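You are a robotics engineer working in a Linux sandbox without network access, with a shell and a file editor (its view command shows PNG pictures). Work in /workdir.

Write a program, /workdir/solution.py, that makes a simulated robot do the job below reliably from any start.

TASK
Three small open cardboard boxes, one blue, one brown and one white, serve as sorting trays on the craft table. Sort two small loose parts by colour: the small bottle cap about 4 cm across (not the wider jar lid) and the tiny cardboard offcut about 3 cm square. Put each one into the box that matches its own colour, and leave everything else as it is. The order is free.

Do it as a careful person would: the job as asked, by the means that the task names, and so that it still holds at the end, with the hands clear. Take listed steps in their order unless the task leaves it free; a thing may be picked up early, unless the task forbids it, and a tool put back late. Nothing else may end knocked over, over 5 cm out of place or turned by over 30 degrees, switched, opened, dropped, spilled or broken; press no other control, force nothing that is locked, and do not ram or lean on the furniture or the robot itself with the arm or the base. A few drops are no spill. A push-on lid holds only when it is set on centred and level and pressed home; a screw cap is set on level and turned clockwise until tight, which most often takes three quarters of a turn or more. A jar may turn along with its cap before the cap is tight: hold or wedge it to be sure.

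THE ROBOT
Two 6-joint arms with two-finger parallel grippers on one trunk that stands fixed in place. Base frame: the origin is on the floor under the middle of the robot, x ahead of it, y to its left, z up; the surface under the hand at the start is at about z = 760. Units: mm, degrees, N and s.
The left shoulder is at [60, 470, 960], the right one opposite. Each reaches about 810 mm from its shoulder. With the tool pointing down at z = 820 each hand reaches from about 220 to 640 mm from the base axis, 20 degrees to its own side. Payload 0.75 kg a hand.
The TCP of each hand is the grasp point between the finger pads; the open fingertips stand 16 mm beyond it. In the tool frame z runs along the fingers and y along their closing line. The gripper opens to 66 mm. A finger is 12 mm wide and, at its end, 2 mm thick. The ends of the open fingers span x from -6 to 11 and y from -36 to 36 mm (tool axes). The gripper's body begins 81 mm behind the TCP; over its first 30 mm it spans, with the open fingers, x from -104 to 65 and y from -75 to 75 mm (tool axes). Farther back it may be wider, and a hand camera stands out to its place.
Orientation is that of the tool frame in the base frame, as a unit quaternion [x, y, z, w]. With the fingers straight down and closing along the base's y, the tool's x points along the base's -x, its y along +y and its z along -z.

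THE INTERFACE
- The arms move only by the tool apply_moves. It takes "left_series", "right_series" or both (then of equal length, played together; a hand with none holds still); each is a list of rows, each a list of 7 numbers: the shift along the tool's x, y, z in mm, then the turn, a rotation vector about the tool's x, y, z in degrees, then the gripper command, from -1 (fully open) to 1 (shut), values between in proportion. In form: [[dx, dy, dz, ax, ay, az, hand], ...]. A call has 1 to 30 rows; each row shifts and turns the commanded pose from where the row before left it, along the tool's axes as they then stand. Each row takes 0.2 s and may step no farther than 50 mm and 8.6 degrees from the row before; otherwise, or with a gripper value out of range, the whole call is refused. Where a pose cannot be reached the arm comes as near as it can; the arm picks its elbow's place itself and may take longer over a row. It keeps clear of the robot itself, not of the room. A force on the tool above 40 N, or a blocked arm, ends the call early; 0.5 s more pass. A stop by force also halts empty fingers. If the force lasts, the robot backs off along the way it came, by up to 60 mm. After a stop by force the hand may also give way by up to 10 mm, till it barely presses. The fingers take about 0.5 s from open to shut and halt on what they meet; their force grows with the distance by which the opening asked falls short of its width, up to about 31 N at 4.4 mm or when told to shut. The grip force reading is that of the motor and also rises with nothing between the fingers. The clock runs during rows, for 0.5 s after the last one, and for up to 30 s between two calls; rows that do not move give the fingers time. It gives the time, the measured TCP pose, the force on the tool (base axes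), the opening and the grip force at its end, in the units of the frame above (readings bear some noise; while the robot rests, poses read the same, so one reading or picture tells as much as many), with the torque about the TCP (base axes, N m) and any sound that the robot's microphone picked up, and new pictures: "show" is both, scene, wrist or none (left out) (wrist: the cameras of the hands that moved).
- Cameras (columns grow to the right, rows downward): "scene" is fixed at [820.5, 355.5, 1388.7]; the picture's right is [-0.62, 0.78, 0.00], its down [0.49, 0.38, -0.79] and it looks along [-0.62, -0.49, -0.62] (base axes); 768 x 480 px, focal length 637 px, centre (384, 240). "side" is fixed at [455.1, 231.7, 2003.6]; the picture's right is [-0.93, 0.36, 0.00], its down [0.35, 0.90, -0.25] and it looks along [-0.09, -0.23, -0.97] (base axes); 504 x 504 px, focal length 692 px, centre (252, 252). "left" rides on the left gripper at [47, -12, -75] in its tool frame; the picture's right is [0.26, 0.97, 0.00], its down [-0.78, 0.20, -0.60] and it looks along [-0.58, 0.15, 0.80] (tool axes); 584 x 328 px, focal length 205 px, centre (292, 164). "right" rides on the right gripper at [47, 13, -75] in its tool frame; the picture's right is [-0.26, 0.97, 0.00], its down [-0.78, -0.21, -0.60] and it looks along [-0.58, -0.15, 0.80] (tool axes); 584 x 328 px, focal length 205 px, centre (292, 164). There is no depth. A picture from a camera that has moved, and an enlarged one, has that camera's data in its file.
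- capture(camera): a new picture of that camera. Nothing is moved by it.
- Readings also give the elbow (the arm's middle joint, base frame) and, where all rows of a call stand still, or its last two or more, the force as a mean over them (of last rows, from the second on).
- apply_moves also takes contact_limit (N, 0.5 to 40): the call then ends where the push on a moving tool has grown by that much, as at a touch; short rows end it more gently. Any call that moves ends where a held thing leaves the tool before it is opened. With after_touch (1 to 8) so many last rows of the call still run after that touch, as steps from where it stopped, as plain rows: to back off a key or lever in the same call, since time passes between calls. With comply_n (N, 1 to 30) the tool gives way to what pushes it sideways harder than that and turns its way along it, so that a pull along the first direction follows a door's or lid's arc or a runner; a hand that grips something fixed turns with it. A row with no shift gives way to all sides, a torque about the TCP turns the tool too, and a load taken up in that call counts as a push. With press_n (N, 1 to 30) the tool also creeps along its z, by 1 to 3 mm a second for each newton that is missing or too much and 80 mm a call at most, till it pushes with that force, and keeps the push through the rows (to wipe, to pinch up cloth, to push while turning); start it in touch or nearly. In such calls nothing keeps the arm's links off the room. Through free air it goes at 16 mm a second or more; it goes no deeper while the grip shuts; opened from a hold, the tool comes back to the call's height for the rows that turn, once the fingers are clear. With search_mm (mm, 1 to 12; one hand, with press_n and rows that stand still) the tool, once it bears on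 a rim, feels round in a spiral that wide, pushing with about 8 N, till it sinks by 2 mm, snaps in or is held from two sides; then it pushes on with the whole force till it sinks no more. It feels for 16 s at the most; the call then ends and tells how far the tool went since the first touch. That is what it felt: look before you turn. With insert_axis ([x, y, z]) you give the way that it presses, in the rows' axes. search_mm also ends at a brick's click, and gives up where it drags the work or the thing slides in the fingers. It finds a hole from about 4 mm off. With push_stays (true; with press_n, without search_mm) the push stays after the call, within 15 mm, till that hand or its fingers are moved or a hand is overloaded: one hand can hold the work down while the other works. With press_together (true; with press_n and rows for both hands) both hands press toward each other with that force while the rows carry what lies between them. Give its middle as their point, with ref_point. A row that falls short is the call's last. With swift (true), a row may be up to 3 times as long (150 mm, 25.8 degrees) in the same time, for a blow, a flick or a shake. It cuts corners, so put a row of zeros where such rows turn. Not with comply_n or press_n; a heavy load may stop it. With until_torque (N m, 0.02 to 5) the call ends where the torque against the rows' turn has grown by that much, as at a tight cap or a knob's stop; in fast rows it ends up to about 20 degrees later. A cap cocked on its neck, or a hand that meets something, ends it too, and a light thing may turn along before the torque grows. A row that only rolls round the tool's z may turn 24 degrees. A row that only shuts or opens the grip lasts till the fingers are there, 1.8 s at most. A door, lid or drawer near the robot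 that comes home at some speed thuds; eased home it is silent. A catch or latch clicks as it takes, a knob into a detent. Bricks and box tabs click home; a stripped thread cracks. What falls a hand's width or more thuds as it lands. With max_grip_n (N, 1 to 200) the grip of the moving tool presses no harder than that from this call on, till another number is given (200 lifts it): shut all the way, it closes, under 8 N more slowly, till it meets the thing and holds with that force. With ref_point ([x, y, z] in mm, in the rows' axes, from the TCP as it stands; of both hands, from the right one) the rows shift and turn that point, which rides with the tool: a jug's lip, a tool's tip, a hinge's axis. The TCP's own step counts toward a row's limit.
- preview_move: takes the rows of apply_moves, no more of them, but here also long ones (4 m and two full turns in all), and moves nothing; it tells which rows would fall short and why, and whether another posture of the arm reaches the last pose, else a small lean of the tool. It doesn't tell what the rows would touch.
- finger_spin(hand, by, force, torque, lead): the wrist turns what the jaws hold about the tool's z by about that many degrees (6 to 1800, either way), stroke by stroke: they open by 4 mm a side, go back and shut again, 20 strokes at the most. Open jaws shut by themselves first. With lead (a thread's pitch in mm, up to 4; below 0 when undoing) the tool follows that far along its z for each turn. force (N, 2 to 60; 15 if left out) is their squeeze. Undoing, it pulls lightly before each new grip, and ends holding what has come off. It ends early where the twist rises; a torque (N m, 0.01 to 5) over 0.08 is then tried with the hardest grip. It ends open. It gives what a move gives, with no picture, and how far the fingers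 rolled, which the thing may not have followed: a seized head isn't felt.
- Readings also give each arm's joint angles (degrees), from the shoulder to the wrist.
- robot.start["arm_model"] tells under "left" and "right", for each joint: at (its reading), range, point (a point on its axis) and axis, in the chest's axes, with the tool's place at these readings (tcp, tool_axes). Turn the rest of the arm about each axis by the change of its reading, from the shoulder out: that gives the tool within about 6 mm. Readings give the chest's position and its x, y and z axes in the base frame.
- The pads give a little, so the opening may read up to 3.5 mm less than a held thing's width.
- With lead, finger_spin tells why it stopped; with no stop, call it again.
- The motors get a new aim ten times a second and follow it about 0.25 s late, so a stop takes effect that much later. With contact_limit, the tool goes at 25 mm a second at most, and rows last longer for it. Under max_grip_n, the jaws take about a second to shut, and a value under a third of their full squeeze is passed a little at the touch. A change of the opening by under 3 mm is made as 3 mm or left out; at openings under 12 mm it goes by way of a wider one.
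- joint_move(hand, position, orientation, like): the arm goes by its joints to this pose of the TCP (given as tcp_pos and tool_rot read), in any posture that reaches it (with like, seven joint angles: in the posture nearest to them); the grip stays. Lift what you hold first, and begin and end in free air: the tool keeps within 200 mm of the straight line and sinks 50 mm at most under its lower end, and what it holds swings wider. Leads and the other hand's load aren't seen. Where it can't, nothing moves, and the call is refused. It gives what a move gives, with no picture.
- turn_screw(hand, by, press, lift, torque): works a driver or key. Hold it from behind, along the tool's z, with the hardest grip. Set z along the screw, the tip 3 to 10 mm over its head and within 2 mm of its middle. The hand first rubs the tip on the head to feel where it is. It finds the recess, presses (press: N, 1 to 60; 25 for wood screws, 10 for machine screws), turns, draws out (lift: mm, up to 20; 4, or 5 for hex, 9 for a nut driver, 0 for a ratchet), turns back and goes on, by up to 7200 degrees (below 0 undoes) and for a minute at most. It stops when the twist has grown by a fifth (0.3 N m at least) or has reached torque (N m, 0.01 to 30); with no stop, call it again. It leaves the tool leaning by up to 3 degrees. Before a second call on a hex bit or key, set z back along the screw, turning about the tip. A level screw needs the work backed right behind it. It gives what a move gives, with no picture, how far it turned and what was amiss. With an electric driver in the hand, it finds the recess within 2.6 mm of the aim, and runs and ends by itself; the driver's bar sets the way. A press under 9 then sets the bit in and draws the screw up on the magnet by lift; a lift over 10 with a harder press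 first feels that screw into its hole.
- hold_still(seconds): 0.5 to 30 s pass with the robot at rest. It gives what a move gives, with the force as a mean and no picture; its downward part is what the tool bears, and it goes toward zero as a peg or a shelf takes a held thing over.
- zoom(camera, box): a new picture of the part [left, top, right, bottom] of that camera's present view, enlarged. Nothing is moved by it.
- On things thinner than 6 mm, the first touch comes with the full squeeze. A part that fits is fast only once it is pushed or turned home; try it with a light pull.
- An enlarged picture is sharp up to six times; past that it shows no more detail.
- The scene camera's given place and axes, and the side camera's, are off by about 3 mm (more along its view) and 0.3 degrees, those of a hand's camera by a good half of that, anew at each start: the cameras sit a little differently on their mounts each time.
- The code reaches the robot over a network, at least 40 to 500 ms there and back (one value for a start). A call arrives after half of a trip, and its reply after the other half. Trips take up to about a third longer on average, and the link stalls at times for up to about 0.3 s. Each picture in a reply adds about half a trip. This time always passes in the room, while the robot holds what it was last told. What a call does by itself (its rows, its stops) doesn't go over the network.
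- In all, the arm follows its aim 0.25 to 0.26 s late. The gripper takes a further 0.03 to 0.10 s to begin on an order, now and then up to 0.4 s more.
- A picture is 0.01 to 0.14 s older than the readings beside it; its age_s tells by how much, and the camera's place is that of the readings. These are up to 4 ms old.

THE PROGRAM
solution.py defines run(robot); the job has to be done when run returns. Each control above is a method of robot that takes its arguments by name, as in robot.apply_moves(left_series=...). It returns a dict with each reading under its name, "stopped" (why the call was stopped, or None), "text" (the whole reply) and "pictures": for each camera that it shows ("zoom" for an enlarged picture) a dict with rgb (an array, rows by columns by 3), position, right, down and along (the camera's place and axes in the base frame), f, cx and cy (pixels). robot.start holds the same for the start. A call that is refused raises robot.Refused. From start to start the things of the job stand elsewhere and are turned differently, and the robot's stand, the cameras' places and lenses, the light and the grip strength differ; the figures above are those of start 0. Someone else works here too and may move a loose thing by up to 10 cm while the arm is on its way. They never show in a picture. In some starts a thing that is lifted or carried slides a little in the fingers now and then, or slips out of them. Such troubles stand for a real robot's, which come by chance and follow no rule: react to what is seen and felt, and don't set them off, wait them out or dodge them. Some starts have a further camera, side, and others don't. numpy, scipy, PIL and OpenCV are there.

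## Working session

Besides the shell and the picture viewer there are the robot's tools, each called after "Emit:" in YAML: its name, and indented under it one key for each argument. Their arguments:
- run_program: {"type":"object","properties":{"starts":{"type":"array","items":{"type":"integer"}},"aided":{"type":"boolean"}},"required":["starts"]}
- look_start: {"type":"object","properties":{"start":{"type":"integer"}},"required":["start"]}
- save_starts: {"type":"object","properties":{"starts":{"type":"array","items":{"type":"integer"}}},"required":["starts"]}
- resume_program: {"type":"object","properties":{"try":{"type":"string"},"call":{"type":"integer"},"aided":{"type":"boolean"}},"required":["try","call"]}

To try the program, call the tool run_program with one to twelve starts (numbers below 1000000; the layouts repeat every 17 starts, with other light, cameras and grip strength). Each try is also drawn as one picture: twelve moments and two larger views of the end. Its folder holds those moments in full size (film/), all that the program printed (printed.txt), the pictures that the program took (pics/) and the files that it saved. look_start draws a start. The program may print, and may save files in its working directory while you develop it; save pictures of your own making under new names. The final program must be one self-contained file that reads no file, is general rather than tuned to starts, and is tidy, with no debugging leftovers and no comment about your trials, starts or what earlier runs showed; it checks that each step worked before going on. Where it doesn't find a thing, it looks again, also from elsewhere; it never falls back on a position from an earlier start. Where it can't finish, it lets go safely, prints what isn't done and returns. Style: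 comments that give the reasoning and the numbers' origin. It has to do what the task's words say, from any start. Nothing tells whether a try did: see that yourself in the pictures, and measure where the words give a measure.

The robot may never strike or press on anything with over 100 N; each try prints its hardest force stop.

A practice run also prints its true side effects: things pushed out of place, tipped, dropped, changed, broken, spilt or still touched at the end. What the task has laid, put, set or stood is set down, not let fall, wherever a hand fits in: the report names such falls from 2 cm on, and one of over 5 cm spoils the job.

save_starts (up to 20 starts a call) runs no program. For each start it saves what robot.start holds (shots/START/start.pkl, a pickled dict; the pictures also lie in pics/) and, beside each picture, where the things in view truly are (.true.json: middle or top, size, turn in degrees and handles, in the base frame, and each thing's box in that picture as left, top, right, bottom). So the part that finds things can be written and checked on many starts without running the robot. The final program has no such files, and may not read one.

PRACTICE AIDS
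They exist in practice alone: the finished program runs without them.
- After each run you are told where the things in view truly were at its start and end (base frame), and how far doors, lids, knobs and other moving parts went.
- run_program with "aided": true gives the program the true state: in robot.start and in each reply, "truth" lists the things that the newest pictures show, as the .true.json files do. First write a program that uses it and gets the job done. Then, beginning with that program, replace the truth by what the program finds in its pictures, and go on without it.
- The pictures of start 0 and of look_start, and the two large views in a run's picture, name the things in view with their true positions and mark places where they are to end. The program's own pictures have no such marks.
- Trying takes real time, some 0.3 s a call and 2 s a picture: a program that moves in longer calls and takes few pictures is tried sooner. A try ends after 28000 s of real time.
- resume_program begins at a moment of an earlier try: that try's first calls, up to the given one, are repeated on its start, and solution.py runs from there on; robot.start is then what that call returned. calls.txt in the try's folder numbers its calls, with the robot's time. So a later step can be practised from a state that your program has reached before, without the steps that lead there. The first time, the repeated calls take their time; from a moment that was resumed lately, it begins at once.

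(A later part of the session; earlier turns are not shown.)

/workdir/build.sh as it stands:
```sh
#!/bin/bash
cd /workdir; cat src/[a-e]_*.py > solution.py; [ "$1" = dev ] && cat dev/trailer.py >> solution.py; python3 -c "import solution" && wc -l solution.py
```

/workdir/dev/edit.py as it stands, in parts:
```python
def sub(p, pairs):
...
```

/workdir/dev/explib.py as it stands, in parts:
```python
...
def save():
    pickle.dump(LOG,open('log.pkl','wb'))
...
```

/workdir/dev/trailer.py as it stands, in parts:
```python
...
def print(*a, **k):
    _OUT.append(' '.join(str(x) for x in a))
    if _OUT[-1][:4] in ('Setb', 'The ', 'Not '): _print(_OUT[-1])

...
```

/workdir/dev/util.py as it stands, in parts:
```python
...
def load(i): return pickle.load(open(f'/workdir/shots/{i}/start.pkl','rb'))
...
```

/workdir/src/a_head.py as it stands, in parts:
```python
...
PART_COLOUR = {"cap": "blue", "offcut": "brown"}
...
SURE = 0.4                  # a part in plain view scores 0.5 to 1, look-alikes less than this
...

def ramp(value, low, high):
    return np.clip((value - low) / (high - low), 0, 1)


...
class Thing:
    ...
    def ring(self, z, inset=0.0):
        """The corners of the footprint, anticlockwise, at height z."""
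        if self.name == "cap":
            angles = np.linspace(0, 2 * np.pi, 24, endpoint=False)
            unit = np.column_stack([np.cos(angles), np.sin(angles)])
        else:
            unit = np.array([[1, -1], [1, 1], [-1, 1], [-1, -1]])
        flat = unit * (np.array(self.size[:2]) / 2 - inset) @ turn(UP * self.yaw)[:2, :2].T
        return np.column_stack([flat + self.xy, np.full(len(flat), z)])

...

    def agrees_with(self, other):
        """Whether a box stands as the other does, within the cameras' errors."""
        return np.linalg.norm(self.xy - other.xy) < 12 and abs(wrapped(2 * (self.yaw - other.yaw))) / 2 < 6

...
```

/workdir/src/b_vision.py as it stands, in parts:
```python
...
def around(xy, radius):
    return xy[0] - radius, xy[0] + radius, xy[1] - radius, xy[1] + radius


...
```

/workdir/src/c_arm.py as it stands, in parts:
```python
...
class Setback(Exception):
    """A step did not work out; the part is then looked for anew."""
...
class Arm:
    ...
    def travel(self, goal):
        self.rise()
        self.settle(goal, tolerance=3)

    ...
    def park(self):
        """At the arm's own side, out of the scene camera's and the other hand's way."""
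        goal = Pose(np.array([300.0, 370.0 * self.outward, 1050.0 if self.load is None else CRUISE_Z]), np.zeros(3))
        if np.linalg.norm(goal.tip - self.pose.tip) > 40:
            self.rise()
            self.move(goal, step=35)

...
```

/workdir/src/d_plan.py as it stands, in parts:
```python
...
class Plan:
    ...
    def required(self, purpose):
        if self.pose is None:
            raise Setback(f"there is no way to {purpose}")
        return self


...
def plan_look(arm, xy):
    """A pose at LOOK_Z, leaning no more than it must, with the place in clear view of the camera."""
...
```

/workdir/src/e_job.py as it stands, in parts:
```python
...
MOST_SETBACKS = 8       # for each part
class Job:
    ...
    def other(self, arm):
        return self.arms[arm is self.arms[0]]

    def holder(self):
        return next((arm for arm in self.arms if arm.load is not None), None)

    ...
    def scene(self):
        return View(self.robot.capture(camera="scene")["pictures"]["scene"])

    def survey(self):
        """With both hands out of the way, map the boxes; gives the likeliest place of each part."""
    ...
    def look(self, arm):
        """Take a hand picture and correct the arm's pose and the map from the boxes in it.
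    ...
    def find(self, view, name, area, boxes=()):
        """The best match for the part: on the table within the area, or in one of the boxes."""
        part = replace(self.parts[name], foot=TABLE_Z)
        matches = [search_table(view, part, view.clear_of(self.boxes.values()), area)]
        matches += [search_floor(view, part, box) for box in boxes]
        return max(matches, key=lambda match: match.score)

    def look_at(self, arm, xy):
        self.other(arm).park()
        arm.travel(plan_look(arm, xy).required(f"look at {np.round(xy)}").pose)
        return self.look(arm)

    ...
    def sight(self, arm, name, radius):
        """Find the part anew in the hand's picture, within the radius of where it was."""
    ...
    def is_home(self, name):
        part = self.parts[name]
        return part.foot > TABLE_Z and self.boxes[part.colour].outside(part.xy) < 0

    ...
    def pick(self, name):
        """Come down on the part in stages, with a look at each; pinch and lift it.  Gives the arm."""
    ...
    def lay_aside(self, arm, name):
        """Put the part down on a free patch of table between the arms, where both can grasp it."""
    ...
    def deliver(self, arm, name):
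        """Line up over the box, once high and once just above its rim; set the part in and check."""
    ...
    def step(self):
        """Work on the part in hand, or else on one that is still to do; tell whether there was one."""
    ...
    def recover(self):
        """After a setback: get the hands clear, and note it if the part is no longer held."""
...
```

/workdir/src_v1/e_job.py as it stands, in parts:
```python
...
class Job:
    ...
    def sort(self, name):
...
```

```bash
cd /workdir && cat src/e_job.py dev/trailer.py
```

```text
# ---------------------------------------------------------------------------- the job

HAND_OVER_COST = 15     # passing a part by way of the table is worth this much in a plan
MOST_SETBACKS = 8       # for each part


class Job:
    def __init__(self, robot):
        self.robot = robot
        self.arms = [Arm(robot, side) for side in SHOULDER]
        self.boxes = {}         # by colour, where they were last seen
        self.parts = {name: Thing(name, colour, PART_SIZE[name]) for name, colour in PART_COLOUR.items()}
        self.sorted = set()     # names of the parts that have been seen in their boxes
        self.setbacks = dict.fromkeys(self.parts, 0)
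        self.mistaken = []      # places where the scene camera saw a part and a hand's saw none
        self.current = None     # name of the part that is being worked on

    def obstacles(self, name):
        others = [part for part in self.parts.values() if part.name != name and part.score > SURE]
        return [*self.boxes.values(), *others]

    def other(self, arm):
        return self.arms[arm is self.arms[0]]

    def holder(self):
        return next((arm for arm in self.arms if arm.load is not None), None)

    # ------------------------------------------------------------------------ finding

    def scene(self):
        return View(self.robot.capture(camera="scene")["pictures"]["scene"])

    def survey(self):
        """With both hands out of the way, map the boxes; gives the likeliest place of each part."""
        for arm in self.arms:
            arm.park()
        view = self.scene()
        for colour in BOX_SIZE:
            box, old = find_box(view, colour, WORK_AREA), self.boxes.get(colour)
            if box and not (old and old.agrees_with(box)):      # else the hands' refined place stays
                self.boxes[colour] = box
        guesses = {name: self.find(view, name, WORK_AREA) for name in self.parts}
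        return {name: guess for name, guess in guesses.items() if guess.score > 0.1
                and all(np.linalg.norm(guess.xy - xy) > 10 for xy in self.mistaken)}

    def watch_boxes(self):
        """Check with the scene camera that nobody has moved a box; a moved one is forgotten.

        With an arm in the way a half-seen box can fit a wrong place, so none is mapped here.
        """
        view, boxes = self.scene(), list(self.boxes.values())
        view.free *= cv2.dilate(view.robot.astype(np.uint8), np.ones((7, 7))) == 0
        for old, box in zip(boxes, fit_boxes(view, boxes)[0]):
            if box.in_sight > 0.35:
                moved = box.score < BOX_FIT - 0.05 or not old.agrees_with(box)
            else:       # its place is hidden, but it may have turned up within 10 cm of there
                box = find_box(view, old.colour, around(old.xy, 110))
                moved = box and box.score > BOX_FIT + 0.15 and not old.agrees_with(box)
            if moved:
                del self.boxes[old.colour]
                raise Setback(f"the {old.colour} box has been moved")

    def look(self, arm):
        """Take a hand picture and correct the arm's pose and the map from the boxes in it.

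        Gives the picture and the colours of the boxes that it shows, be they known or new.
        """
        view, pivot = arm.view(), arm.reading()[0] + arm.offset
        radius, turns = (20, np.arange(-4, 5, 2)) if arm.registered else (45, np.arange(-12, 13, 3))
        found = [search_box(view, box, around(box.xy, radius), box.yaw + turns) for box in self.boxes.values()]
        found = [box for box in found if box.score > 0.2]
        while found:
            fitted, rotation, shift, doubt = fit_boxes(view, found, self.boxes, pivot, arm.doubt)
            scores = [box.score for box in fitted]
            if min(scores) > BOX_FIT:
                arm.correct(rotation, shift, doubt)
                self.boxes.update({box.colour: box for box in fitted})
                view = view.moved(rotation, shift, pivot)
                break
            del found[np.argmin(scores)]
        for colour in BOX_SIZE.keys() - self.boxes.keys():
            if box := find_box(view, colour, around(pivot, 200)):
                self.boxes[colour] = box
                found.append(box)
        return view, {box.colour for box in found}

    def find(self, view, name, area, boxes=()):
        """The best match for the part: on the table within the area, or in one of the boxes."""
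        part = replace(self.parts[name], foot=TABLE_Z)
        matches = [search_table(view, part, view.clear_of(self.boxes.values()), area)]
        matches += [search_floor(view, part, box) for box in boxes]
        return max(matches, key=lambda match: match.score)

    def look_at(self, arm, xy):
        self.other(arm).park()
        arm.travel(plan_look(arm, xy).required(f"look at {np.round(xy)}").pose)
        return self.look(arm)

    def search(self, name, guess):
        """Look for the part and its box from above, with the hands' cameras.

        Likely places come first: where the part last was or is guessed to be, then behind
        and in the boxes, which the scene camera cannot see, then the rest of the table.
        """
        colour, last = PART_COLOUR[name], self.parts[name].xy
        eye = np.array(self.robot.start["pictures"]["scene"]["position"][:2])
        spots = [box.xy + 80 * (box.xy - eye) / np.linalg.norm(box.xy - eye) for box in self.boxes.values()]
        spots += [box.xy for box in self.boxes.values()]
        if last is not None:
            spots = sorted([last, *spots], key=lambda xy: np.linalg.norm(xy - last))
        if guess:
            spots.insert(0 if last is None else 2, guess.xy)
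        spots += [np.array(xy[::-1], float) for xy in product((-80, -240, 80, 240), (300, 400, 500, 600))]
        part = guess if guess and guess.score > SURE else None
        for xy in spots:
            if part and colour in self.boxes:
                break
            arm = min(self.arms, key=lambda arm: plan_look(arm, xy).cost)
            if plan_look(arm, xy).pose is None:
                continue
            view, seen = self.look_at(arm, xy)
            match = self.find(view, name, around(xy, 150), [self.boxes[key] for key in seen])
            if match.score > SURE:
                part = match
        if not part or colour not in self.boxes:
            self.setbacks[name] += 3        # a third search of the whole table is not worth it
            raise Setback(f"the {name if not part else colour + ' box'} is nowhere to be seen")
        self.parts[name] = part

    def sight(self, arm, name, radius):
        """Find the part anew in the hand's picture, within the radius of where it was."""
        view, old = self.look(arm)[0], self.parts[name]
        box = box_around(old, self.boxes.values())
        part = self.find(view, name, around(old.xy, radius), [box] if box else [])
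        if part.score < SURE:
            raise Setback(f"the {name} is not where it was seen")
        self.parts[name] = part
        return part

    def is_home(self, name):
        part = self.parts[name]
        return part.foot > TABLE_Z and self.boxes[part.colour].outside(part.xy) < 0

    # ------------------------------------------------------------------------ handling

    def grasp_plan(self, arm, name):
        return plan_grasp(arm, self.parts[name], self.obstacles(name))

    def release_plan(self, arm, name, load):
        return plan_release(arm, load, self.boxes[PART_COLOUR[name]], list(self.boxes.values()))

    def choose_arm(self, name):
        """The arm that does best at both ends, or else can pass the part on to the other."""
        part = self.parts[name]
        upright = load_of(part, Pose(part.point(part.foot + 2), np.array([part.yaw, 0, 0])), part.size[0])
        release = {arm: self.release_plan(arm, name, upright).cost for arm in self.arms}
        return min(self.arms, key=lambda arm: self.grasp_plan(arm, name).cost
                   + min(release[arm], release[self.other(arm)] + HAND_OVER_COST))

    def pick(self, name):
        """Come down on the part in stages, with a look at each; pinch and lift it.  Gives the arm."""
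        arm = self.choose_arm(name)
        self.other(arm).park()
        if not arm.registered:
            self.look_at(arm, min((box.xy for box in self.boxes.values()), key=lambda xy: plan_look(arm, xy).cost))
        plan = self.grasp_plan(arm, name).required(f"grasp the {name}")
        for _ in range(4):
            arm.travel(plan.pose.raised_to(CRUISE_Z))
            try:
                part = self.sight(arm, name, 130)
            except Setback:
                self.mistaken.append(self.parts[name].xy)
                raise
            plan = self.grasp_plan(arm, name).required(f"grasp the {name}")
            if arm.is_over(plan.pose):
                break
        else:
            raise Setback(f"the hand does not line up with the {name}")
        arm.open_to(plan.opening)
        goal = plan.pose
        for height in (65, 25):
            arm.settle(goal.raised_to(part.foot + height), step=12)
            self.watch_boxes()
            again = self.sight(arm, name, 130)
            if np.linalg.norm(again.xy - part.xy) > 8:
                raise Setback(f"the {name} has been moved")
            goal, part = Pose(goal.tip + [*(again.xy - part.xy), 0], goal.angles), again
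        touched = arm.lower(goal, beyond=0 if name == "cap" else 12)
        height = arm.pose.tip[2] - goal.tip[2]
        if height > 10:
            raise Setback(f"the fingers met something beside the {name}")
        if touched and name == "offcut":
            part = replace(part, foot=part.foot + height)
        arm.shut()
        if not arm.is_holding():
            arm.open_to(plan.opening)
            raise Setback(f"the fingers missed the {name}")
        arm.load = load_of(part, arm.pose, arm.read("width"))
        arm.rise()
        self.check_grip(arm, name)
        return arm

    def check_grip(self, arm, name):
        if not arm.is_holding():
            raise Setback(f"the {name} has slipped out")

    def set_down(self, arm, name, goal):
        """Lower the part until it stands, let go of it and back out."""
        touched = arm.lower(goal, beyond=10)
        self.check_grip(arm, name)
        if not touched or arm.pose.tip[2] > goal.tip[2] + 15:
            raise Setback(f"the {name} did not come down where it should")
        load, opening = arm.load, arm.read("width") + RELEASE_SPARE
        self.parts[name] = replace(self.parts[name], xy=arm.pose.place(load).mean(axis=0)[:2], score=0.0)
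        arm.open_to(opening)
        if arm.read("width") < opening - 3.5:       # they would lift the box along
            arm.shut()
            arm.load = load
            raise Setback("the fingers are wedged between the walls")
        arm.rise()
        arm.open_to(FULL_OPENING)

    def lay_aside(self, arm, name):
        """Put the part down on a free patch of table between the arms, where both can grasp it."""
        def plans(xy):
            part = replace(self.parts[name], xy=np.array(xy, float), yaw=0.0, foot=TABLE_Z)
            return [plan_grasp(each, part, self.obstacles(name)) for each in (arm, self.other(arm))]

        options = map(plans, product((340, 380, 420), range(-120, 121, 40)))
        goal = min(options, key=lambda pair: pair[0].cost + pair[1].cost)[0].required(f"lay the {name} aside").pose
        arm.travel(goal.raised_to(CRUISE_Z))
        hang = goal.tip[2] - goal.place(arm.load)[:, 2].min()
        self.set_down(arm, name, goal.raised_to(TABLE_Z + max(hang, 0)))

    def deliver(self, arm, name):
        """Line up over the box, once high and once just above its rim; set the part in and check."""
        colour, low = PART_COLOUR[name], False
        plan = self.release_plan(arm, name, arm.load)
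        for _ in range(8):
            if plan.cost > HAND_OVER_COST and plan.cost > HAND_OVER_COST + self.release_plan(self.other(arm), name, arm.load).cost:
                return self.lay_aside(arm, name)
            goal = plan.required(f"reach into the {colour} box").pose
            if low:
                arm.settle(goal.raised_to(goal.tip[2] + BOX_SIZE[colour][2] + 10), step=8)
            else:
                arm.travel(goal.raised_to(CRUISE_Z))
            self.check_grip(arm, name)
            self.watch_boxes()
            if colour not in self.look(arm)[1]:
                del self.boxes[colour]
                raise Setback(f"the {colour} box is not under the hand")
            plan = self.release_plan(arm, name, arm.load)
            lined_up = plan.pose is not None and arm.is_over(plan.pose)
            if lined_up and low:
                break
            low = lined_up
        else:
            raise Setback(f"the hand does not line up with the {colour} box")
        arm.settle(plan.pose.raised_to(arm.pose.tip[2] - 4), tolerance=2)
        self.set_down(arm, name, plan.pose)
        view, seen = self.look(arm)
        found = search_floor(view, self.parts[name], self.boxes[colour])
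        if colour in seen and found.score > SURE:
            self.parts[name] = found
            self.sorted.add(name)

    # ------------------------------------------------------------------------ the course of it

    def step(self):
        """Work on the part in hand, or else on one that is still to do; tell whether there was one."""
        guesses, arm = self.survey(), self.holder()
        if arm is None:
            for name, guess in guesses.items():
                if guess.score > SURE:      # in plain view on the table, whatever was thought
                    self.parts[name] = guess
                    self.sorted.discard(name)
            pending = [name for name in self.parts if name not in self.sorted and self.setbacks[name] < MOST_SETBACKS]
            if not pending:
                return False
            name = self.current = min(pending, key=lambda name: self.setbacks[name] // 3)
            self.search(name, guesses.get(name))
            if self.is_home(name):
                self.sorted.add(name)
            else:
                self.deliver(self.pick(name), name)
        elif self.setbacks[self.current] < MOST_SETBACKS:
            self.search(self.current, replace(self.parts[self.current], score=1.0))
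            self.deliver(arm, self.current)
        else:
            self.lay_aside(arm, self.current)
        return True

    def recover(self):
        """After a setback: get the hands clear, and note it if the part is no longer held."""
        if self.current:
            self.setbacks[self.current] += 1
        for arm in self.arms:
            if arm.pose.tip[2] < CRUISE_Z + 12:
                arm.failed.append(arm.pose.angles)
            arm.rise()
            if arm.load is not None and not arm.is_holding():
                self.parts[self.current] = replace(self.parts[self.current], xy=arm.pose.tip[:2], score=0.0)
                arm.load = None
            if arm.load is None and arm.grip > -1:
                arm.open_to(FULL_OPENING)

    def finish(self):
        for arm in self.arms:
            if arm.load is not None:
                arm.lower(arm.pose.raised_to(TABLE_Z))
                arm.open_to(arm.read("width") + RELEASE_SPARE)
            arm.park()


def run(robot):
    job = Job(robot)

    def attempt(action):
        try:
            return action()
        except (Setback, robot.Refused) as setback:
            print(f"Setback: {setback}")
            return None

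    for _ in range(4 * MOST_SETBACKS):
        worked = attempt(job.step)
        if worked is None:
            attempt(job.recover)
        elif not worked:
            break
    attempt(job.finish)
    for name, colour in PART_COLOUR.items():
        print(f"The {name} is in the {colour} box." if name in job.sorted
              else f"Not done: the {name} has not been seen in the {colour} box.")


# ======== DEV ONLY
import pickle as _pk, time as _time, traceback as _tb
np.set_printoptions(precision=1, suppress=True, linewidth=200)
_LOG = []
_OUT = []
_print = print
def print(*a, **k):
    _OUT.append(' '.join(str(x) for x in a))
    if _OUT[-1][:4] in ('Setb', 'The ', 'Not '): _print(_OUT[-1])

def _f(t):
    if isinstance(t, Thing): return f"{t.name[:3]}/{t.colour[:2]} {t.xy} {t.yaw:.1f} s{t.score:.2f}"
    if isinstance(t, Pose): return f"{t.tip}{t.angles}"
    if isinstance(t, Plan): return f"plan {_f(t.pose)} o{t.opening:.0f} c{t.cost:.1f}"
    if isinstance(t, Arm): return t.side
    if isinstance(t, View): return 'view'
    return str(t)[:100]
class _Proxy:
    def __init__(s, r): s._r = r; s.start = r.start; s.Refused = r.Refused; s.n = 0; _LOG.append(('start', {}, r.start))
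    def __getattr__(s, n):
        f = getattr(s._r, n)
        def g(**k):
            r = f(**k); s.n += 1; _LOG.append((n, k, r))
            if r.get('stopped'): print('   STOP', s.n, r['stopped'])
            for kk in r:
                if 'sound' in kk or 'heard' in kk: print('   SOUND', kk, str(r[kk]))
            return r
        return g
def _wrap(cls, name, after):
    f = getattr(cls, name) if cls else globals()[name]
    def g(*a, **k):
        t0 = _time.time(); r = f(*a, **k); after(r, _time.time() - t0, *a); return r
    if cls: setattr(cls, name, g)
    else: globals()[name] = g
def _mv(r, dt, s, goal, *a):
    print(f"  mv#{s.robot.n} {s.side[0]} {_f(goal)} err {s.pose.tip-goal.tip}{s.pose.angles-goal.angles} lead {s.lead()} F {s.read('wrist_force')} w{s.read('width')}")
_wrap(Arm, 'move', _mv)
_wrap(Arm, 'lower', lambda r, dt, s, g: print('LOWER', r, _f(s.pose), 'goal', _f(g)))
_wrap(Arm, 'shut', lambda r, dt, s: print('SHUT', s.read('width'), s.read('finger_force'), _f(s.pose)))
_wrap(Arm, 'open_to', lambda r, dt, s, g: print('OPEN', round(g, 1), s.read('width')))
def _lk(r, dt, s, arm, *a):
    r, seen = r
    _LOG.append(('view', dict(n=arm.robot.n, side=arm.side, position=r.position, axes=r.axes, boxes={k: vars(b) for k, b in s.boxes.items()}, free=r.free > 0, load=arm.load, pose=vars(arm.pose)), None))
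    print(f"LOOK#{arm.robot.n} {turn_vector(arm.twist)} {arm.offset} sd{np.sqrt(np.diag(arm.doubt))[:3]}", [_f(s.boxes[c]) for c in seen], f'{dt:.1f}s')
_wrap(Job, 'look', _lk)
_wrap(Job, 'survey', lambda r, dt, s, *a: print('SURVEY', [_f(t) for t in [*s.boxes.values(), *r.values()]], f'{dt:.1f}s'))
_wrap(Job, 'watch_boxes', lambda r, dt, s: print('WATCH', f'{dt:.1f}s'))
for _n in ('search_table', 'search_floor', 'plan_grasp', 'plan_release'):
    _wrap(None, _n, lambda r, dt, *a, _n=_n: print(_n, _f(a[0]), _f(r), f'{dt:.1f}s'))
_run = run
def run(robot):
    try:
        _run(_Proxy(robot))
    finally:
        _pk.dump(_LOG, open('log.pkl', 'wb')); open('dev.txt', 'w').write('\n'.join(_OUT) + '\n')
```

```bash
cd /workdir && ls runs/011_start5/pics | head -50; python3 - <<'E'
import pickle, numpy as np, cv2, json
from PIL import Image
import glob
fs=sorted(glob.glob('runs/011_start5/pics/*scene.png'))
print(fs)
im=Image.open(fs[0]); im=im.resize((1536,960),Image.LANCZOS); im.save('/tmp/a.png')
E
cat shots/5/pics/*scene.true.json | python3 -c "
import json,sys
d=json.load(sys.stdin)
for t in (d if isinstance(d,list) else d.get('things',d)): print(t)
"
```

```text
000_left.json
000_left.png
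000_right.json
000_right.png
000_scene.json
000_scene.png
000_side.json
000_side.png
004_scene.json
004_scene.png
007_right.json
007_right.png
009_right.json
009_right.png
013_scene.json
013_scene.png
014_right.json
014_right.png
016_scene.json
016_scene.png
017_right.json
017_right.png
029_scene.json
029_scene.png
031_scene.json
031_scene.png
035_scene.json
035_scene.png
036_right.json
036_right.png
039_scene.json
039_scene.png
040_right.json
040_right.png
066_right.json
066_right.png
069_scene.json
069_scene.png
074_scene.json
074_scene.png
078_right.json
078_right.png
080_right.json
080_right.png
083_right.json
083_right.png
085_right.json
085_right.png
088_scene.json
088_scene.png
['runs/011_start5/pics/000_scene.png', 'runs/011_start5/pics/004_scene.png', 'runs/011_start5/pics/013_scene.png', 'runs/011_start5/pics/016_scene.png', 'runs/011_start5/pics/029_scene.png', 'runs/011_start5/pics/031_scene.png', 'runs/011_start5/pics/035_scene.png', 'runs/011_start5/pics/039_scene.png', 'runs/011_start5/pics/069_scene.png', 'runs/011_start5/pics/074_scene.png', 'runs/011_start5/pics/088_scene.png', 'runs/011_start5/pics/096_scene.png', 'runs/011_start5/pics/099_scene.png', 'runs/011_start5/pics/113_scene.png', 'runs/011_start5/pics/116_scene.png', 'runs/011_start5/pics/139_scene.png']
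{'name': 'lid', 'centre': [320.0, 0.0, 768.0], 'size': [34.0, 34.0, 16.0], 'yaw': -90.0, 'tilt': 0, 'foot_top_z': [760.0, 776.0], 'box': [344, 325, 368, 349]}
{'name': 'blue cardboard box', 'centre': [417.0, -9.0, 785.0], 'size': [100.0, 80.0, 50.0], 'yaw': 48.0, 'tilt': 0, 'foot_top_z': [760.0, 810.0], 'box': [276, 266, 348, 331]}
{'name': 'cardboard offcut', 'centre': [249.0, 109.0, 762.0], 'size': [31.0, 32.0, 4.0], 'yaw': 45.0, 'tilt': 0, 'foot_top_z': [760.0, 764.0], 'box': [329, 397, 354, 418]}
{'name': 'brown cardboard box', 'centre': [417.0, 159.0, 785.0], 'size': [100.0, 80.0, 50.0], 'yaw': 94.0, 'tilt': 0, 'foot_top_z': [760.0, 810.0], 'box': [169, 313, 271, 406]}
{'name': 'white cardboard box', 'centre': [420.0, -150.0, 795.0], 'size': [130.0, 100.0, 70.0], 'yaw': -90.0, 'tilt': 0, 'foot_top_z': [760.0, 830.0], 'box': [320, 208, 420, 299]}
{'name': 'blue cardboard drawer', 'centre': [607.0, -276.0, 852.0], 'handles': [[546.0, -276.0, 860.0]], 'moves': 'slides', 'axis': [-1.0, 0.0, 0.0], 'now': 0.0, 'shut_open': [0.0, 82.0], 'box': [341, 150, 371, 186]}
{'name': 'white cardboard drawer', 'centre': [607.0, -276.0, 787.0], 'handles': [[546.0, -276.0, 794.0]], 'moves': 'slides', 'axis': [-1.0, 0.0, 0.0], 'now': 0.0, 'shut_open': [0.0, 82.0], 'box': [343, 176, 372, 218]}
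{'name': 'smooth cardboard piece', 'centre': [604.0, 91.0, 762.0], 'size': [126.0, 85.0, 4.0], 'yaw': 179.0, 'tilt': 0, 'foot_top_z': [760.0, 764.0], 'box': [164, 267, 226, 324]}
{'name': 'yellow cardboard drawer', 'centre': [607.0, -365.0, 852.0], 'handles': [[546.0, -365.0, 860.0]], 'moves': 'slides', 'axis': [-1.0, 0.0, 0.0], 'now': 0.0, 'shut_open': [0.0, 82.0], 'box': [378, 129, 402, 168]}
{'name': 'ribbed cardboard piece', 'centre': [612.0, 117.0, 766.0], 'size': [131.0, 82.0, 4.0], 'yaw': -165.0, 'tilt': 0, 'foot_top_z': [764.0, 768.0], 'box': [115, 272, 212, 324]}
{'name': 'cardboard drawer organiser', 'centre': [615.0, -365.0, 829.0], 'size': [275.0, 112.0, 138.0], 'yaw': -90.0, 'tilt': 0, 'foot_top_z': [760.0, 898.0], 'box': [294, 102, 432, 223]}
{'name': 'green cardboard drawer', 'centre': [607.0, -365.0, 787.0], 'handles': [[546.0, -365.0, 794.0]], 'moves': 'slides', 'axis': [-1.0, 0.0, 0.0], 'now': 0.0, 'shut_open': [0.0, 82.0], 'box': [375, 160, 401, 200]}
```

View /tmp/a.png

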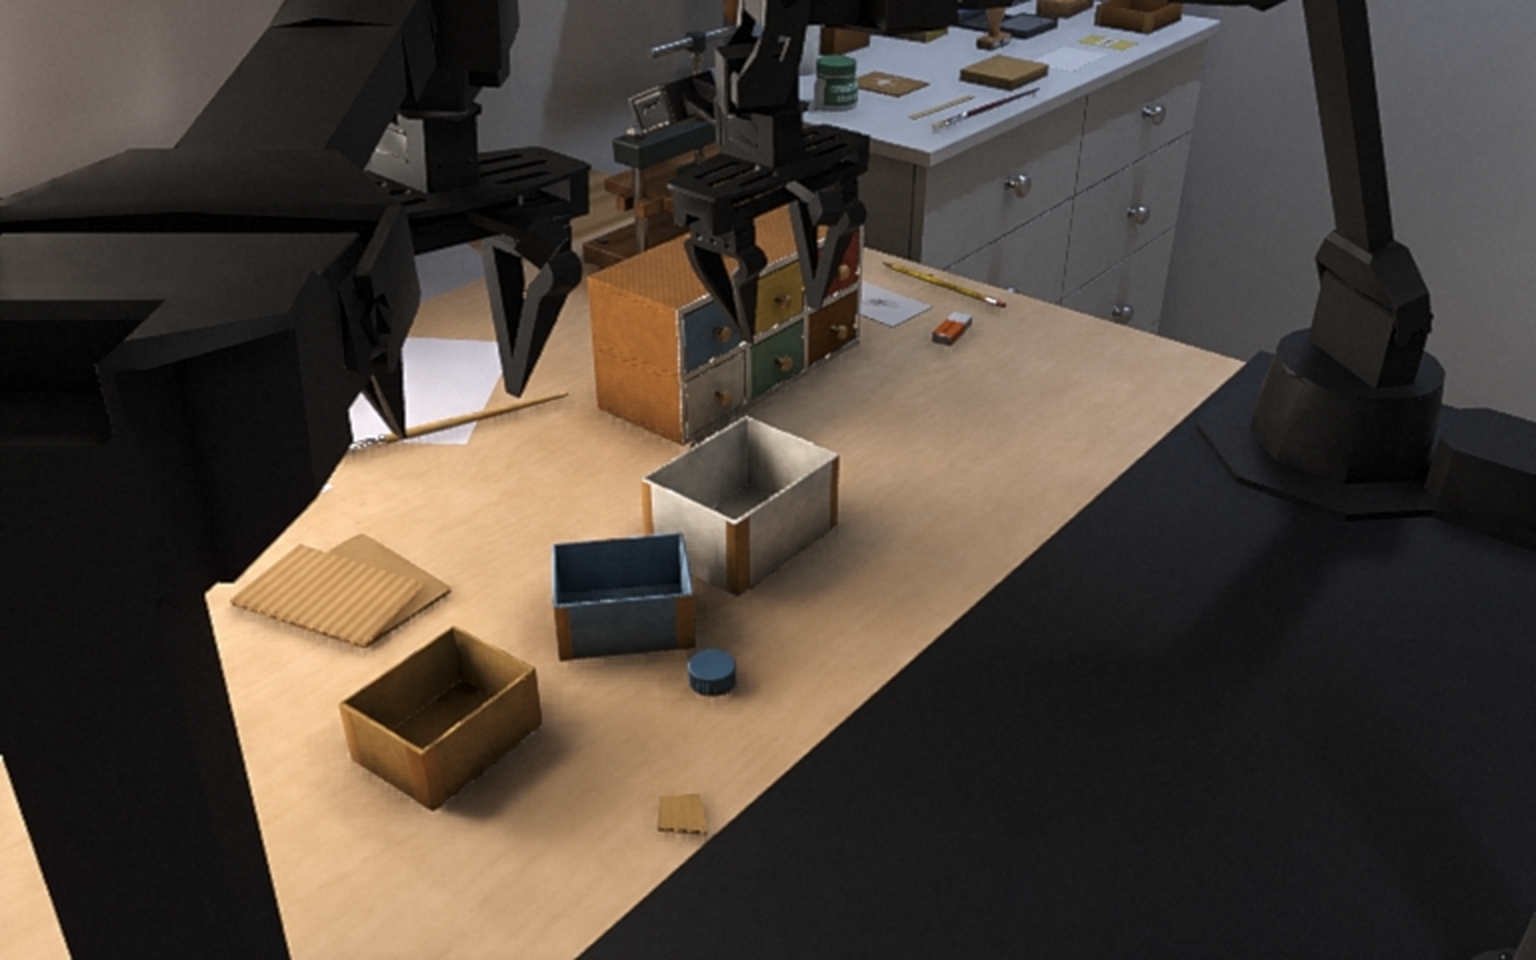

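```bash
cd /workdir && cat dev/util.py dev/t7.py dev/t3.py; python3 - <<'E'
import json,glob
for s in range(17):
    T={}
    for k in [s,s+17]+[x for x in range(100,140) if x%17==s]:
        for f in glob.glob(f'shots/{k}/pics/*.true.json'):
            d=json.load(open(f))
            for t in (d if isinstance(d,list) else d.get('things',d)):
                if k==s or t['name'] not in T: T.setdefault(t['name'],t)
    print(s, '; '.join(f"{n.replace('cardboard ','')[:14]} {t['centre'][0]:.0f},{t['centre'][1]:.0f} h{t['foot_top_z'][1]-760:.0f}" for n,t in T.items() if 'foot_top_z' in t and t['centre'][0]<800 and abs(t['centre'][1])<600 and (t['foot_top_z'][1]>775 or 'offcut' in n) and t['foot_top_z'][0]<790))
E
```

```text
import pickle,json,numpy as np,cv2
def load(i): return pickle.load(open(f'/workdir/shots/{i}/start.pkl','rb'))
def truth(i):
    out={}
    for c in ['scene','side','left','right']:
        try: t=json.load(open(f'/workdir/shots/{i}/pics/000_{c}.true.json'))
        except Exception: continue
        for o in t['things']:
            n=o['name']
            if n=='lid': n='cap' if o['size'][0]<50 else 'jarlid'
            out[n]=o
    return out
def proj(p,X):
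    d=np.asarray(X,float)-p['position']
    z=d@p['along']
    return np.stack([p['cx']+p['f']*(d@p['right'])/z,p['cy']+p['f']*(d@p['down'])/z],-1)
def corners(o):
    c=np.array(o['centre']);s=np.array(o['size'])/2;a=np.radians(o['yaw'])
    R=np.array([[np.cos(a),-np.sin(a),0],[np.sin(a),np.cos(a),0],[0,0,1]])
    return np.array([c+R@(s*[i,j,k]) for k in(-1,1) for i,j in((-1,-1),(1,-1),(1,1),(-1,1))])
ED=[(0,1),(1,2),(2,3),(3,0),(4,5),(5,6),(6,7),(7,4),(0,4),(1,5),(2,6),(3,7)]
def draw(p,t,scale=1,names=('cap','cardboard offcut','blue cardboard box','brown cardboard box','white cardboard box')):
    im=cv2.resize(p['rgb'],None,fx=scale,fy=scale,interpolation=cv2.INTER_CUBIC)
    for n in names:
        if n not in t: continue
        u=proj(p,corners(t[n]))*scale
        for a,b in ED: cv2.line(im,tuple((u[a]*16).astype(int)),tuple((u[b]*16).astype(int)),(0,255,0),1,cv2.LINE_AA,4)
    return im
def rect(p,x0,x1,y0,y1,z,s,img=None):
    X,Y=np.meshgrid(np.arange(x0,x1,s),np.arange(y1,y0,-s))
    u=proj(p,np.stack([X,Y,np.full_like(X,z,dtype=float)],-1)).astype(np.float32)-0.5
    return cv2.remap(p['rgb'] if img is None else img,u[...,0],u[...,1],cv2.INTER_LINEAR)
import os
def allstarts(): return sorted(int(d) for d in os.listdir('/workdir/shots'))
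import sys,time; sys.path.insert(0,'dev')
from util import *
import glob
exec(''.join(open(f).read() for f in sorted(glob.glob('src/[a-e]_*.py'))))
np.set_printoptions(precision=0,suppress=True)
N={'blue':'blue cardboard box','brown':'brown cardboard box','white':'white cardboard box','cap':'cap','offcut':'cardboard offcut'}
class R: pass
def setup(i):
    t=truth(i); r=R(); r.start=load(i); job=Job(r)
    job.boxes={c:Thing('box',c,BOX_SIZE[c],np.array(t[N[c]]['centre'][:2]),t[N[c]]['yaw']) for c in BOX_SIZE}
    for n,c in PART_COLOUR.items(): job.parts[n]=Thing(n,c,PART_SIZE[n],np.array(t[N[n]]['centre'][:2]),t[N[n]]['yaw']-3,score=1)
    return job
def show(job,n):
    t0=time.time(); part=job.parts[n]; box=job.boxes[part.colour]
    arm=job.choose_arm(n); g=job.grasp_plan(arm,n)
    if g.pose is None: return 999,f'{n} {part.xy} no grasp'
    ld=load_of(part,g.pose,part.size[0]); p=job.release_plan(arm,n,ld); q=job.release_plan(job.other(arm),n,ld)
    relay=p.cost>HAND_OVER_COST+q.cost
    if relay: p=q
    if p.pose is None: return 999,f'{n} box {box.xy} no release'
    cg=clearance(g.pose.place(hand_points(g.opening))-g.pose.tip,g.pose.tip[None],job.boxes.values(),None)[0]
    cp=clearance(p.pose.place(np.vstack([hand_points(p.opening),ld]))-p.pose.tip,p.pose.tip[None],job.boxes.values(),box)[0]
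    a2=job.other(arm) if relay else arm
    return max(g.cost,p.cost),f'{n:6} {part.xy} {arm.side[0]} grasp {g.pose.angles} o{g.opening} c{g.cost:.1f} gap{cg:.0f} st{arm.stretch(g.pose):.0f} | {"RELAY" if relay else ""} {box.xy} rel {p.pose.angles} d{p.pose.tip-box.point(763)} c{p.cost:.1f} gap{cp:.1f} st{a2.stretch(p.pose):.0f} {time.time()-t0:.1f}s'
def gap(a,b):
    ring=lambda t:np.vstack([np.linspace(p,q,12) for p,q in zip(t.ring(0),np.roll(t.ring(0),1,0))])
    return min(a.outside(ring(b)).min(),b.outside(ring(a)).min())
def rnd(k):
    rng=np.random.default_rng(k); job=setup(k%17); things=[*job.parts.values(),*job.boxes.values()]
    j=rng.integers(4); t=things[j]; xy=t.xy
    while True:
        a=rng.uniform(0,6.3); t.xy=xy+rng.uniform(40,100)*np.array([np.cos(a),np.sin(a)])
        if all(gap(t,o)>10 for o in things if o is not t) and t.xy[0]>240: break
    return (k%17,j,*show(job,['cap','offcut'][j%2]))
if len(sys.argv)==1:
    for i in range(17):
        job=setup(i)
        for n in PART_COLOUR: print(i,show(job,n)[1])
else:
    from multiprocessing import Pool
    Rr=Pool(2).map(rnd,range(int(sys.argv[1])))
    print(np.percentile([r[2] for r in Rr],[50,80,90,95,99]), sum('RELAY' in r[3] for r in Rr))
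    for r in Rr:
        if r[2]>18: print(r[0],r[1],r[3])
import sys,time; sys.path.insert(0,'dev')
from util import *
cv2.setNumThreads(1)
exec(open('src/a_head.py').read()+open('src/b_vision.py').read())
N={'blue':'blue cardboard box','brown':'brown cardboard box','white':'white cardboard box','cap':'cap','offcut':'cardboard offcut'}
cam=sys.argv[1]
st=[int(a) for a in sys.argv[2:]] or allstarts()
def one(i):
    s=load(i); t=truth(i); t0=time.time()
    v=View(s['pictures'][cam])
    out=f'{i:4d}'; S={}
    boxes=[]
    for c in BOX_SIZE:
        b=search_box(v,Thing('box',c,BOX_SIZE[c]),WORK_AREA)
        if b.score<0.1: out+=f' {c[:2]} none {b.score:.2f}     ! '; continue
        b2=fit_boxes(v,[b])[0][0]
        e=np.linalg.norm(b2.xy-t[N[c]]['centre'][:2]); ey=(b2.yaw-t[N[c]]['yaw']+90)%180-90
        bad=e>18 or abs(ey)>4
        acc=b.score>=0.35 and b2.score>=0.55
        if acc: boxes.append(b2)
        if not bad: S[c]=b.score; S[c+'fit']=b2.score
        out+=f' {c[:2]} {b.score:.2f} {b2.score:.2f} {e:3.0f} {ey:3.0f}{"!" if bad else " "}{"" if acc else "!M"}'
    for n,c in (('cap','blue'),('offcut','brown')):
        b=search_table(v,Thing(n,c,PART_SIZE[n]),v.clear_of(boxes),WORK_AREA)
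        e=np.linalg.norm(b.xy-t[N[n]]['centre'][:2]) if b.xy is not None else 999; ey=(b.yaw-t[N[n]]['yaw']+45)%90-45
        if e<=18: S[n]=b.score
        out+=f' | {b.score:.2f} {e:3.0f}{"!" if e>18 or b.score<SURE else " "}'+(f'{ey:3.0f}' if n=='offcut' else '')
    return out+f' {time.time()-t0:.1f}',S
from multiprocessing import Pool
R=Pool(2).map(one,st)
for o,S in R:
    if '!' in o or len(st)<10: print(o)
for k in R[0][1]:
    print(k,np.round(np.percentile([S[k] for o,S in R if k in S],[0,3,10,50,100]),2))
0 lid 370,-150 h16; blue box 543,-20 h50; offcut 401,4 h4; brown box 496,107 h50; white box 470,-300 h70; glue jar 690,335 h68
1 lid 320,-100 h16; blue box 537,-152 h50; offcut 424,-25 h4; brown box 433,166 h50; white box 420,-250 h70; drawer organis 615,-465 h138
2 lid 320,-50 h16; blue box 481,-50 h50; offcut 295,64 h4; brown box 470,157 h50; white box 420,-200 h70; glue jar 640,435 h68; drawer organis 615,-415 h138
3 lid 320,-100 h16; blue box 457,-98 h50; offcut 344,115 h4; brown box 425,101 h50; white box 420,-250 h70; drawer organis 615,-465 h138
4 lid 370,-150 h16; blue box 478,-104 h50; offcut 286,120 h4; brown box 458,73 h50; white box 470,-300 h70
5 lid 320,0 h16; blue box 417,-9 h50; offcut 249,109 h4; brown box 417,159 h50; white box 420,-150 h70; drawer organis 615,-365 h138; glue jar 640,485 h68
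6 lid 370,-150 h16; blue box 409,-37 h50; offcut 344,90 h4; brown box 452,147 h50; glue jar 690,335 h68; white box 470,-300 h70
7 lid 370,-50 h16; blue box 468,-56 h50; offcut 341,123 h4; brown box 482,103 h50; white box 470,-200 h70
8 lid 420,-100 h16; blue box 520,-84 h50; offcut 325,167 h4; brown box 552,54 h50; white box 520,-250 h70
9 lid 370,-150 h16; blue box 502,-97 h50; offcut 415,129 h4; brown box 433,54 h50; white box 470,-300 h70
10 lid 320,-100 h16; blue box 469,-85 h50; offcut 290,115 h4; brown box 412,53 h50; white box 420,-250 h70; glue jar 640,385 h68
11 lid 420,-100 h16; blue box 525,-72 h50; offcut 365,65 h4; brown box 495,71 h50; white box 520,-250 h70; drawer organis 715,-465 h138
12 lid 370,-100 h16; blue box 472,-108 h50; offcut 407,24 h4; brown box 377,122 h50; white box 470,-250 h70; drawer organis 665,-465 h138
13 lid 370,-150 h16; blue box 436,-27 h50; offcut 305,-45 h4; brown box 415,126 h50; white box 470,-300 h70
14 lid 420,-100 h16; blue box 520,-37 h50; offcut 373,104 h4; brown box 458,96 h50; white box 520,-250 h70
15 lid 320,-100 h16; blue box 484,-71 h50; offcut 395,10 h4; brown box 461,150 h50; white box 420,-250 h70; glue jar 640,385 h68; drawer organis 615,-465 h138
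16 lid 370,-150 h16; blue box 415,-48 h50; offcut 282,92 h4; brown box 464,124 h50; white box 470,-300 h70; glue jar 690,335 h68
```

```bash
cd /workdir && cat dev/edit.py && python3 - <<'E'
import sys; sys.path.insert(0,'dev')
from edit import sub
sub('src/e_job.py',[
(('    def look_at(self, arm, xy):','    def sight(self'),'''    def look_at(self, xy, arm=None):
        """Look at the place from high above, by default with the hand that reaches it best."""
        arm = arm or min(self.arms, key=lambda arm: plan_look(arm, xy).cost)
        self.other(arm).park()
        arm.travel(plan_look(arm, xy).required(f"look at {np.round(xy)}").pose)
        return self.look(arm)

    def look_for(self, name, xy):
        """The part, if it is to be seen within 15 cm of the place or in a box near by."""
        view, seen = self.look_at(xy)
        match = self.find(view, name, around(xy, 150), [self.boxes[colour] for colour in seen])
        return match if match.score > SURE else None

    def spots(self, first):
        """Places to look at: the given ones, then behind and in the boxes, which the scene camera
        cannot see, then the rest of the table."""
        eye = np.array(self.robot.start["pictures"]["scene"]["position"][:2])
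        hidden = [box.xy + 80 * unit(box.xy - eye) for box in self.boxes.values()]
        hidden += [box.xy for box in self.boxes.values()]
        if first:
            hidden.sort(key=lambda xy: np.linalg.norm(xy - first[-1]))
        rest = [np.array([x, y], float) for y in (-80, -240, 80, 240) for x in (300, 400, 500, 600)]
        return first + hidden + rest

    def locate_box(self, colour):
        """Make sure that the box is on the map: each look adds the boxes that it shows."""
        for xy in self.spots([]):
            if colour in self.boxes:
                return
            self.look_at(xy)
        if colour not in self.boxes:
            self.setbacks[self.current] += 3        # a third search of the whole table is futile
            raise Setback(f"the {colour} box is nowhere to be seen")

    def locate_part(self, name, guess):
        """Search till two pictures from different standpoints agree on where the part is.

        A look-alike above the table, such as a drawer's front, seems to lie elsewhere from each
        standpoint; this keeps the hands from going down there.
        """
        known = [thing for thing in (guess, self.parts[name]) if thing and thing.xy is not None]
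        for xy in self.spots([thing.xy for thing in known]):
            part = self.look_for(name, xy)
            if part and not part.is_near(guess):
                second = self.look_for(name, xy + 60 * unit(part.xy - xy))
                part = second if part.is_near(second) else None
            if part:
                if guess and not part.is_near(guess):
                    self.mistaken.append(guess.xy)
                self.parts[name] = part
                return
        self.setbacks[name] += 3
        raise Setback(f"the {name} is nowhere to be seen")

'''),
('''            self.look_at(arm, min((box.xy for box in self.boxes.values()), key=lambda xy: plan_look(arm, xy).cost))
''','''            nearest = min(self.boxes.values(), key=lambda box: plan_look(arm, box.xy).cost)
            self.look_at(nearest.xy, arm)
'''),
('''            try:
                part = self.sight(arm, name, 130)
            except Setback:
                self.mistaken.append(self.parts[name].xy)
                raise
''','''            part = self.sight(arm, name)
'''),
('again = self.sight(arm, name, 130)','again = self.sight(arm, name)'),
('''    def sight(self, arm, name, radius):
        """Find the part anew in the hand's picture, within the radius of where it was."""''',
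'''    def sight(self, arm, name):
        """Find the part anew in the hand's picture; someone may have moved it by 10 cm."""'''),
('around(old.xy, radius)','around(old.xy, 130)'),
(('    def step(self):','    def recover(self'),'''    def step(self):
        """Work on the part in hand, or else on one that is still to do; tell whether there was one."""
        guesses, arm = self.survey(), self.holder()
        if arm:
            if self.setbacks[self.current] < MOST_SETBACKS:
                self.locate_box(PART_COLOUR[self.current])
                self.deliver(arm, self.current)
            else:
                self.lay_aside(arm, self.current)
            return True
        for name, guess in guesses.items():
            if guess.score > SURE and name in self.sorted:      # is it on the table after all?
                self.sorted.remove(name)
            elif guess.score > SURE:
                self.parts[name] = guess
        pending = [name for name in self.parts
                   if name not in self.sorted and self.setbacks[name] < MOST_SETBACKS]
        if not pending:
            return False
        name = self.current = min(pending, key=lambda name: self.setbacks[name] // 3)
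        self.locate_part(name, guesses.get(name))
        self.locate_box(PART_COLOUR[name])
        if self.is_home(name):
            self.sorted.add(name)
        else:
            self.deliver(self.pick(name), name)
        return True

'''),
])
sub('src/a_head.py',[
('''def ramp(value''','''def unit(vector):
    return vector / max(np.linalg.norm(vector), 1e-9)


def ramp(value'''),
('''            unit = np.column_stack([np.cos(angles), np.sin(angles)])
        else:
            unit = np.array([[1, -1], [1, 1], [-1, 1], [-1, -1]])
        flat = unit * ''','''            shape = np.column_stack([np.cos(angles), np.sin(angles)])
        else:
            shape = np.array([[1, -1], [1, 1], [-1, 1], [-1, -1]])
        flat = shape * '''),
('''    def agrees_with(self''','''    def is_near(self, other):
        """Whether two sightings of a part are of one place, within the cameras' errors."""
        return other is not None and np.linalg.norm(self.xy - other.xy) < 20

    def agrees_with(self'''),
])
E
sed -n '/def look_at/,/def sight/p' src/e_job.py | head -20; grep -n "unit" src/*.py
```

```text
def sub(p, pairs):
    s=open(p).read()
    for a,b in pairs:
        if isinstance(a,tuple):
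            i=s.index(a[0]); j=s.index(a[1],i); s=s[:i]+b+s[j:]
        else:
            assert s.count(a)==1,(p,a,s.count(a)); s=s.replace(a,b)
    open(p,'w').write(s)
    def look_at(self, xy, arm=None):
        """Look at the place from high above, by default with the hand that reaches it best."""
        arm = arm or min(self.arms, key=lambda arm: plan_look(arm, xy).cost)
        self.other(arm).park()
        arm.travel(plan_look(arm, xy).required(f"look at {np.round(xy)}").pose)
        return self.look(arm)

    def look_for(self, name, xy):
        """The part, if it is to be seen within 15 cm of the place or in a box near by."""
        view, seen = self.look_at(xy)
        match = self.find(view, name, around(xy, 150), [self.boxes[colour] for colour in seen])
        return match if match.score > SURE else None

    def spots(self, first):
        """Places to look at: the given ones, then behind and in the boxes, which the scene camera
        cannot see, then the rest of the table."""
        eye = np.array(self.robot.start["pictures"]["scene"]["position"][:2])
        hidden = [box.xy + 80 * unit(box.xy - eye) for box in self.boxes.values()]
        hidden += [box.xy for box in self.boxes.values()]
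        if first:
src/a_head.py:55:def unit(vector):
src/e_job.py:111:        hidden = [box.xy + 80 * unit(box.xy - eye) for box in self.boxes.values()]
src/e_job.py:138:                second = self.look_for(name, xy + 60 * unit(part.xy - xy))
```

```bash
cd /workdir && python3 - <<'E'
import sys; sys.path.insert(0,'dev')
from edit import sub
sub('src/e_job.py',[
(('    def spots(self, first):','    def locate_box'),'''    def spots(self, last=None):
        """Places to look at, likely ones first: where the thing last was, then behind and in the
        boxes, which the scene camera cannot see, then the rest of the table."""
        eye = np.array(self.robot.start["pictures"]["scene"]["position"][:2])
        spots = [box.xy + 80 * unit(box.xy - eye) for box in self.boxes.values()]
        spots += [box.xy for box in self.boxes.values()]
        if last is not None:
            spots = sorted([last, *spots], key=lambda xy: np.linalg.norm(xy - last))
        spots += [np.array([x, y], float) for y in (-80, -240, 80, 240) for x in (300, 400, 500, 600)]
        return [xy for xy in spots if self.in_reach(xy)]

    def in_reach(self, xy):
        return any(plan_look(arm, xy).pose for arm in self.arms)

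'''),
('for xy in self.spots([]):','for xy in self.spots():'),
('''        known = [thing for thing in (guess, self.parts[name]) if thing and thing.xy is not None]
        for xy in self.spots([thing.xy for thing in known]):
''','''        last = self.parts[name].xy
        spots = self.spots(last)
        if guess and self.in_reach(guess.xy):
            spots.insert(0 if last is None else 2, guess.xy)
        for xy in spots:
'''),
])
E
./build.sh dev; awk 'length>110' src/*.py | wc -l; wc -l solution.py
```

```text
1230 solution.py
8
1230 solution.py
```

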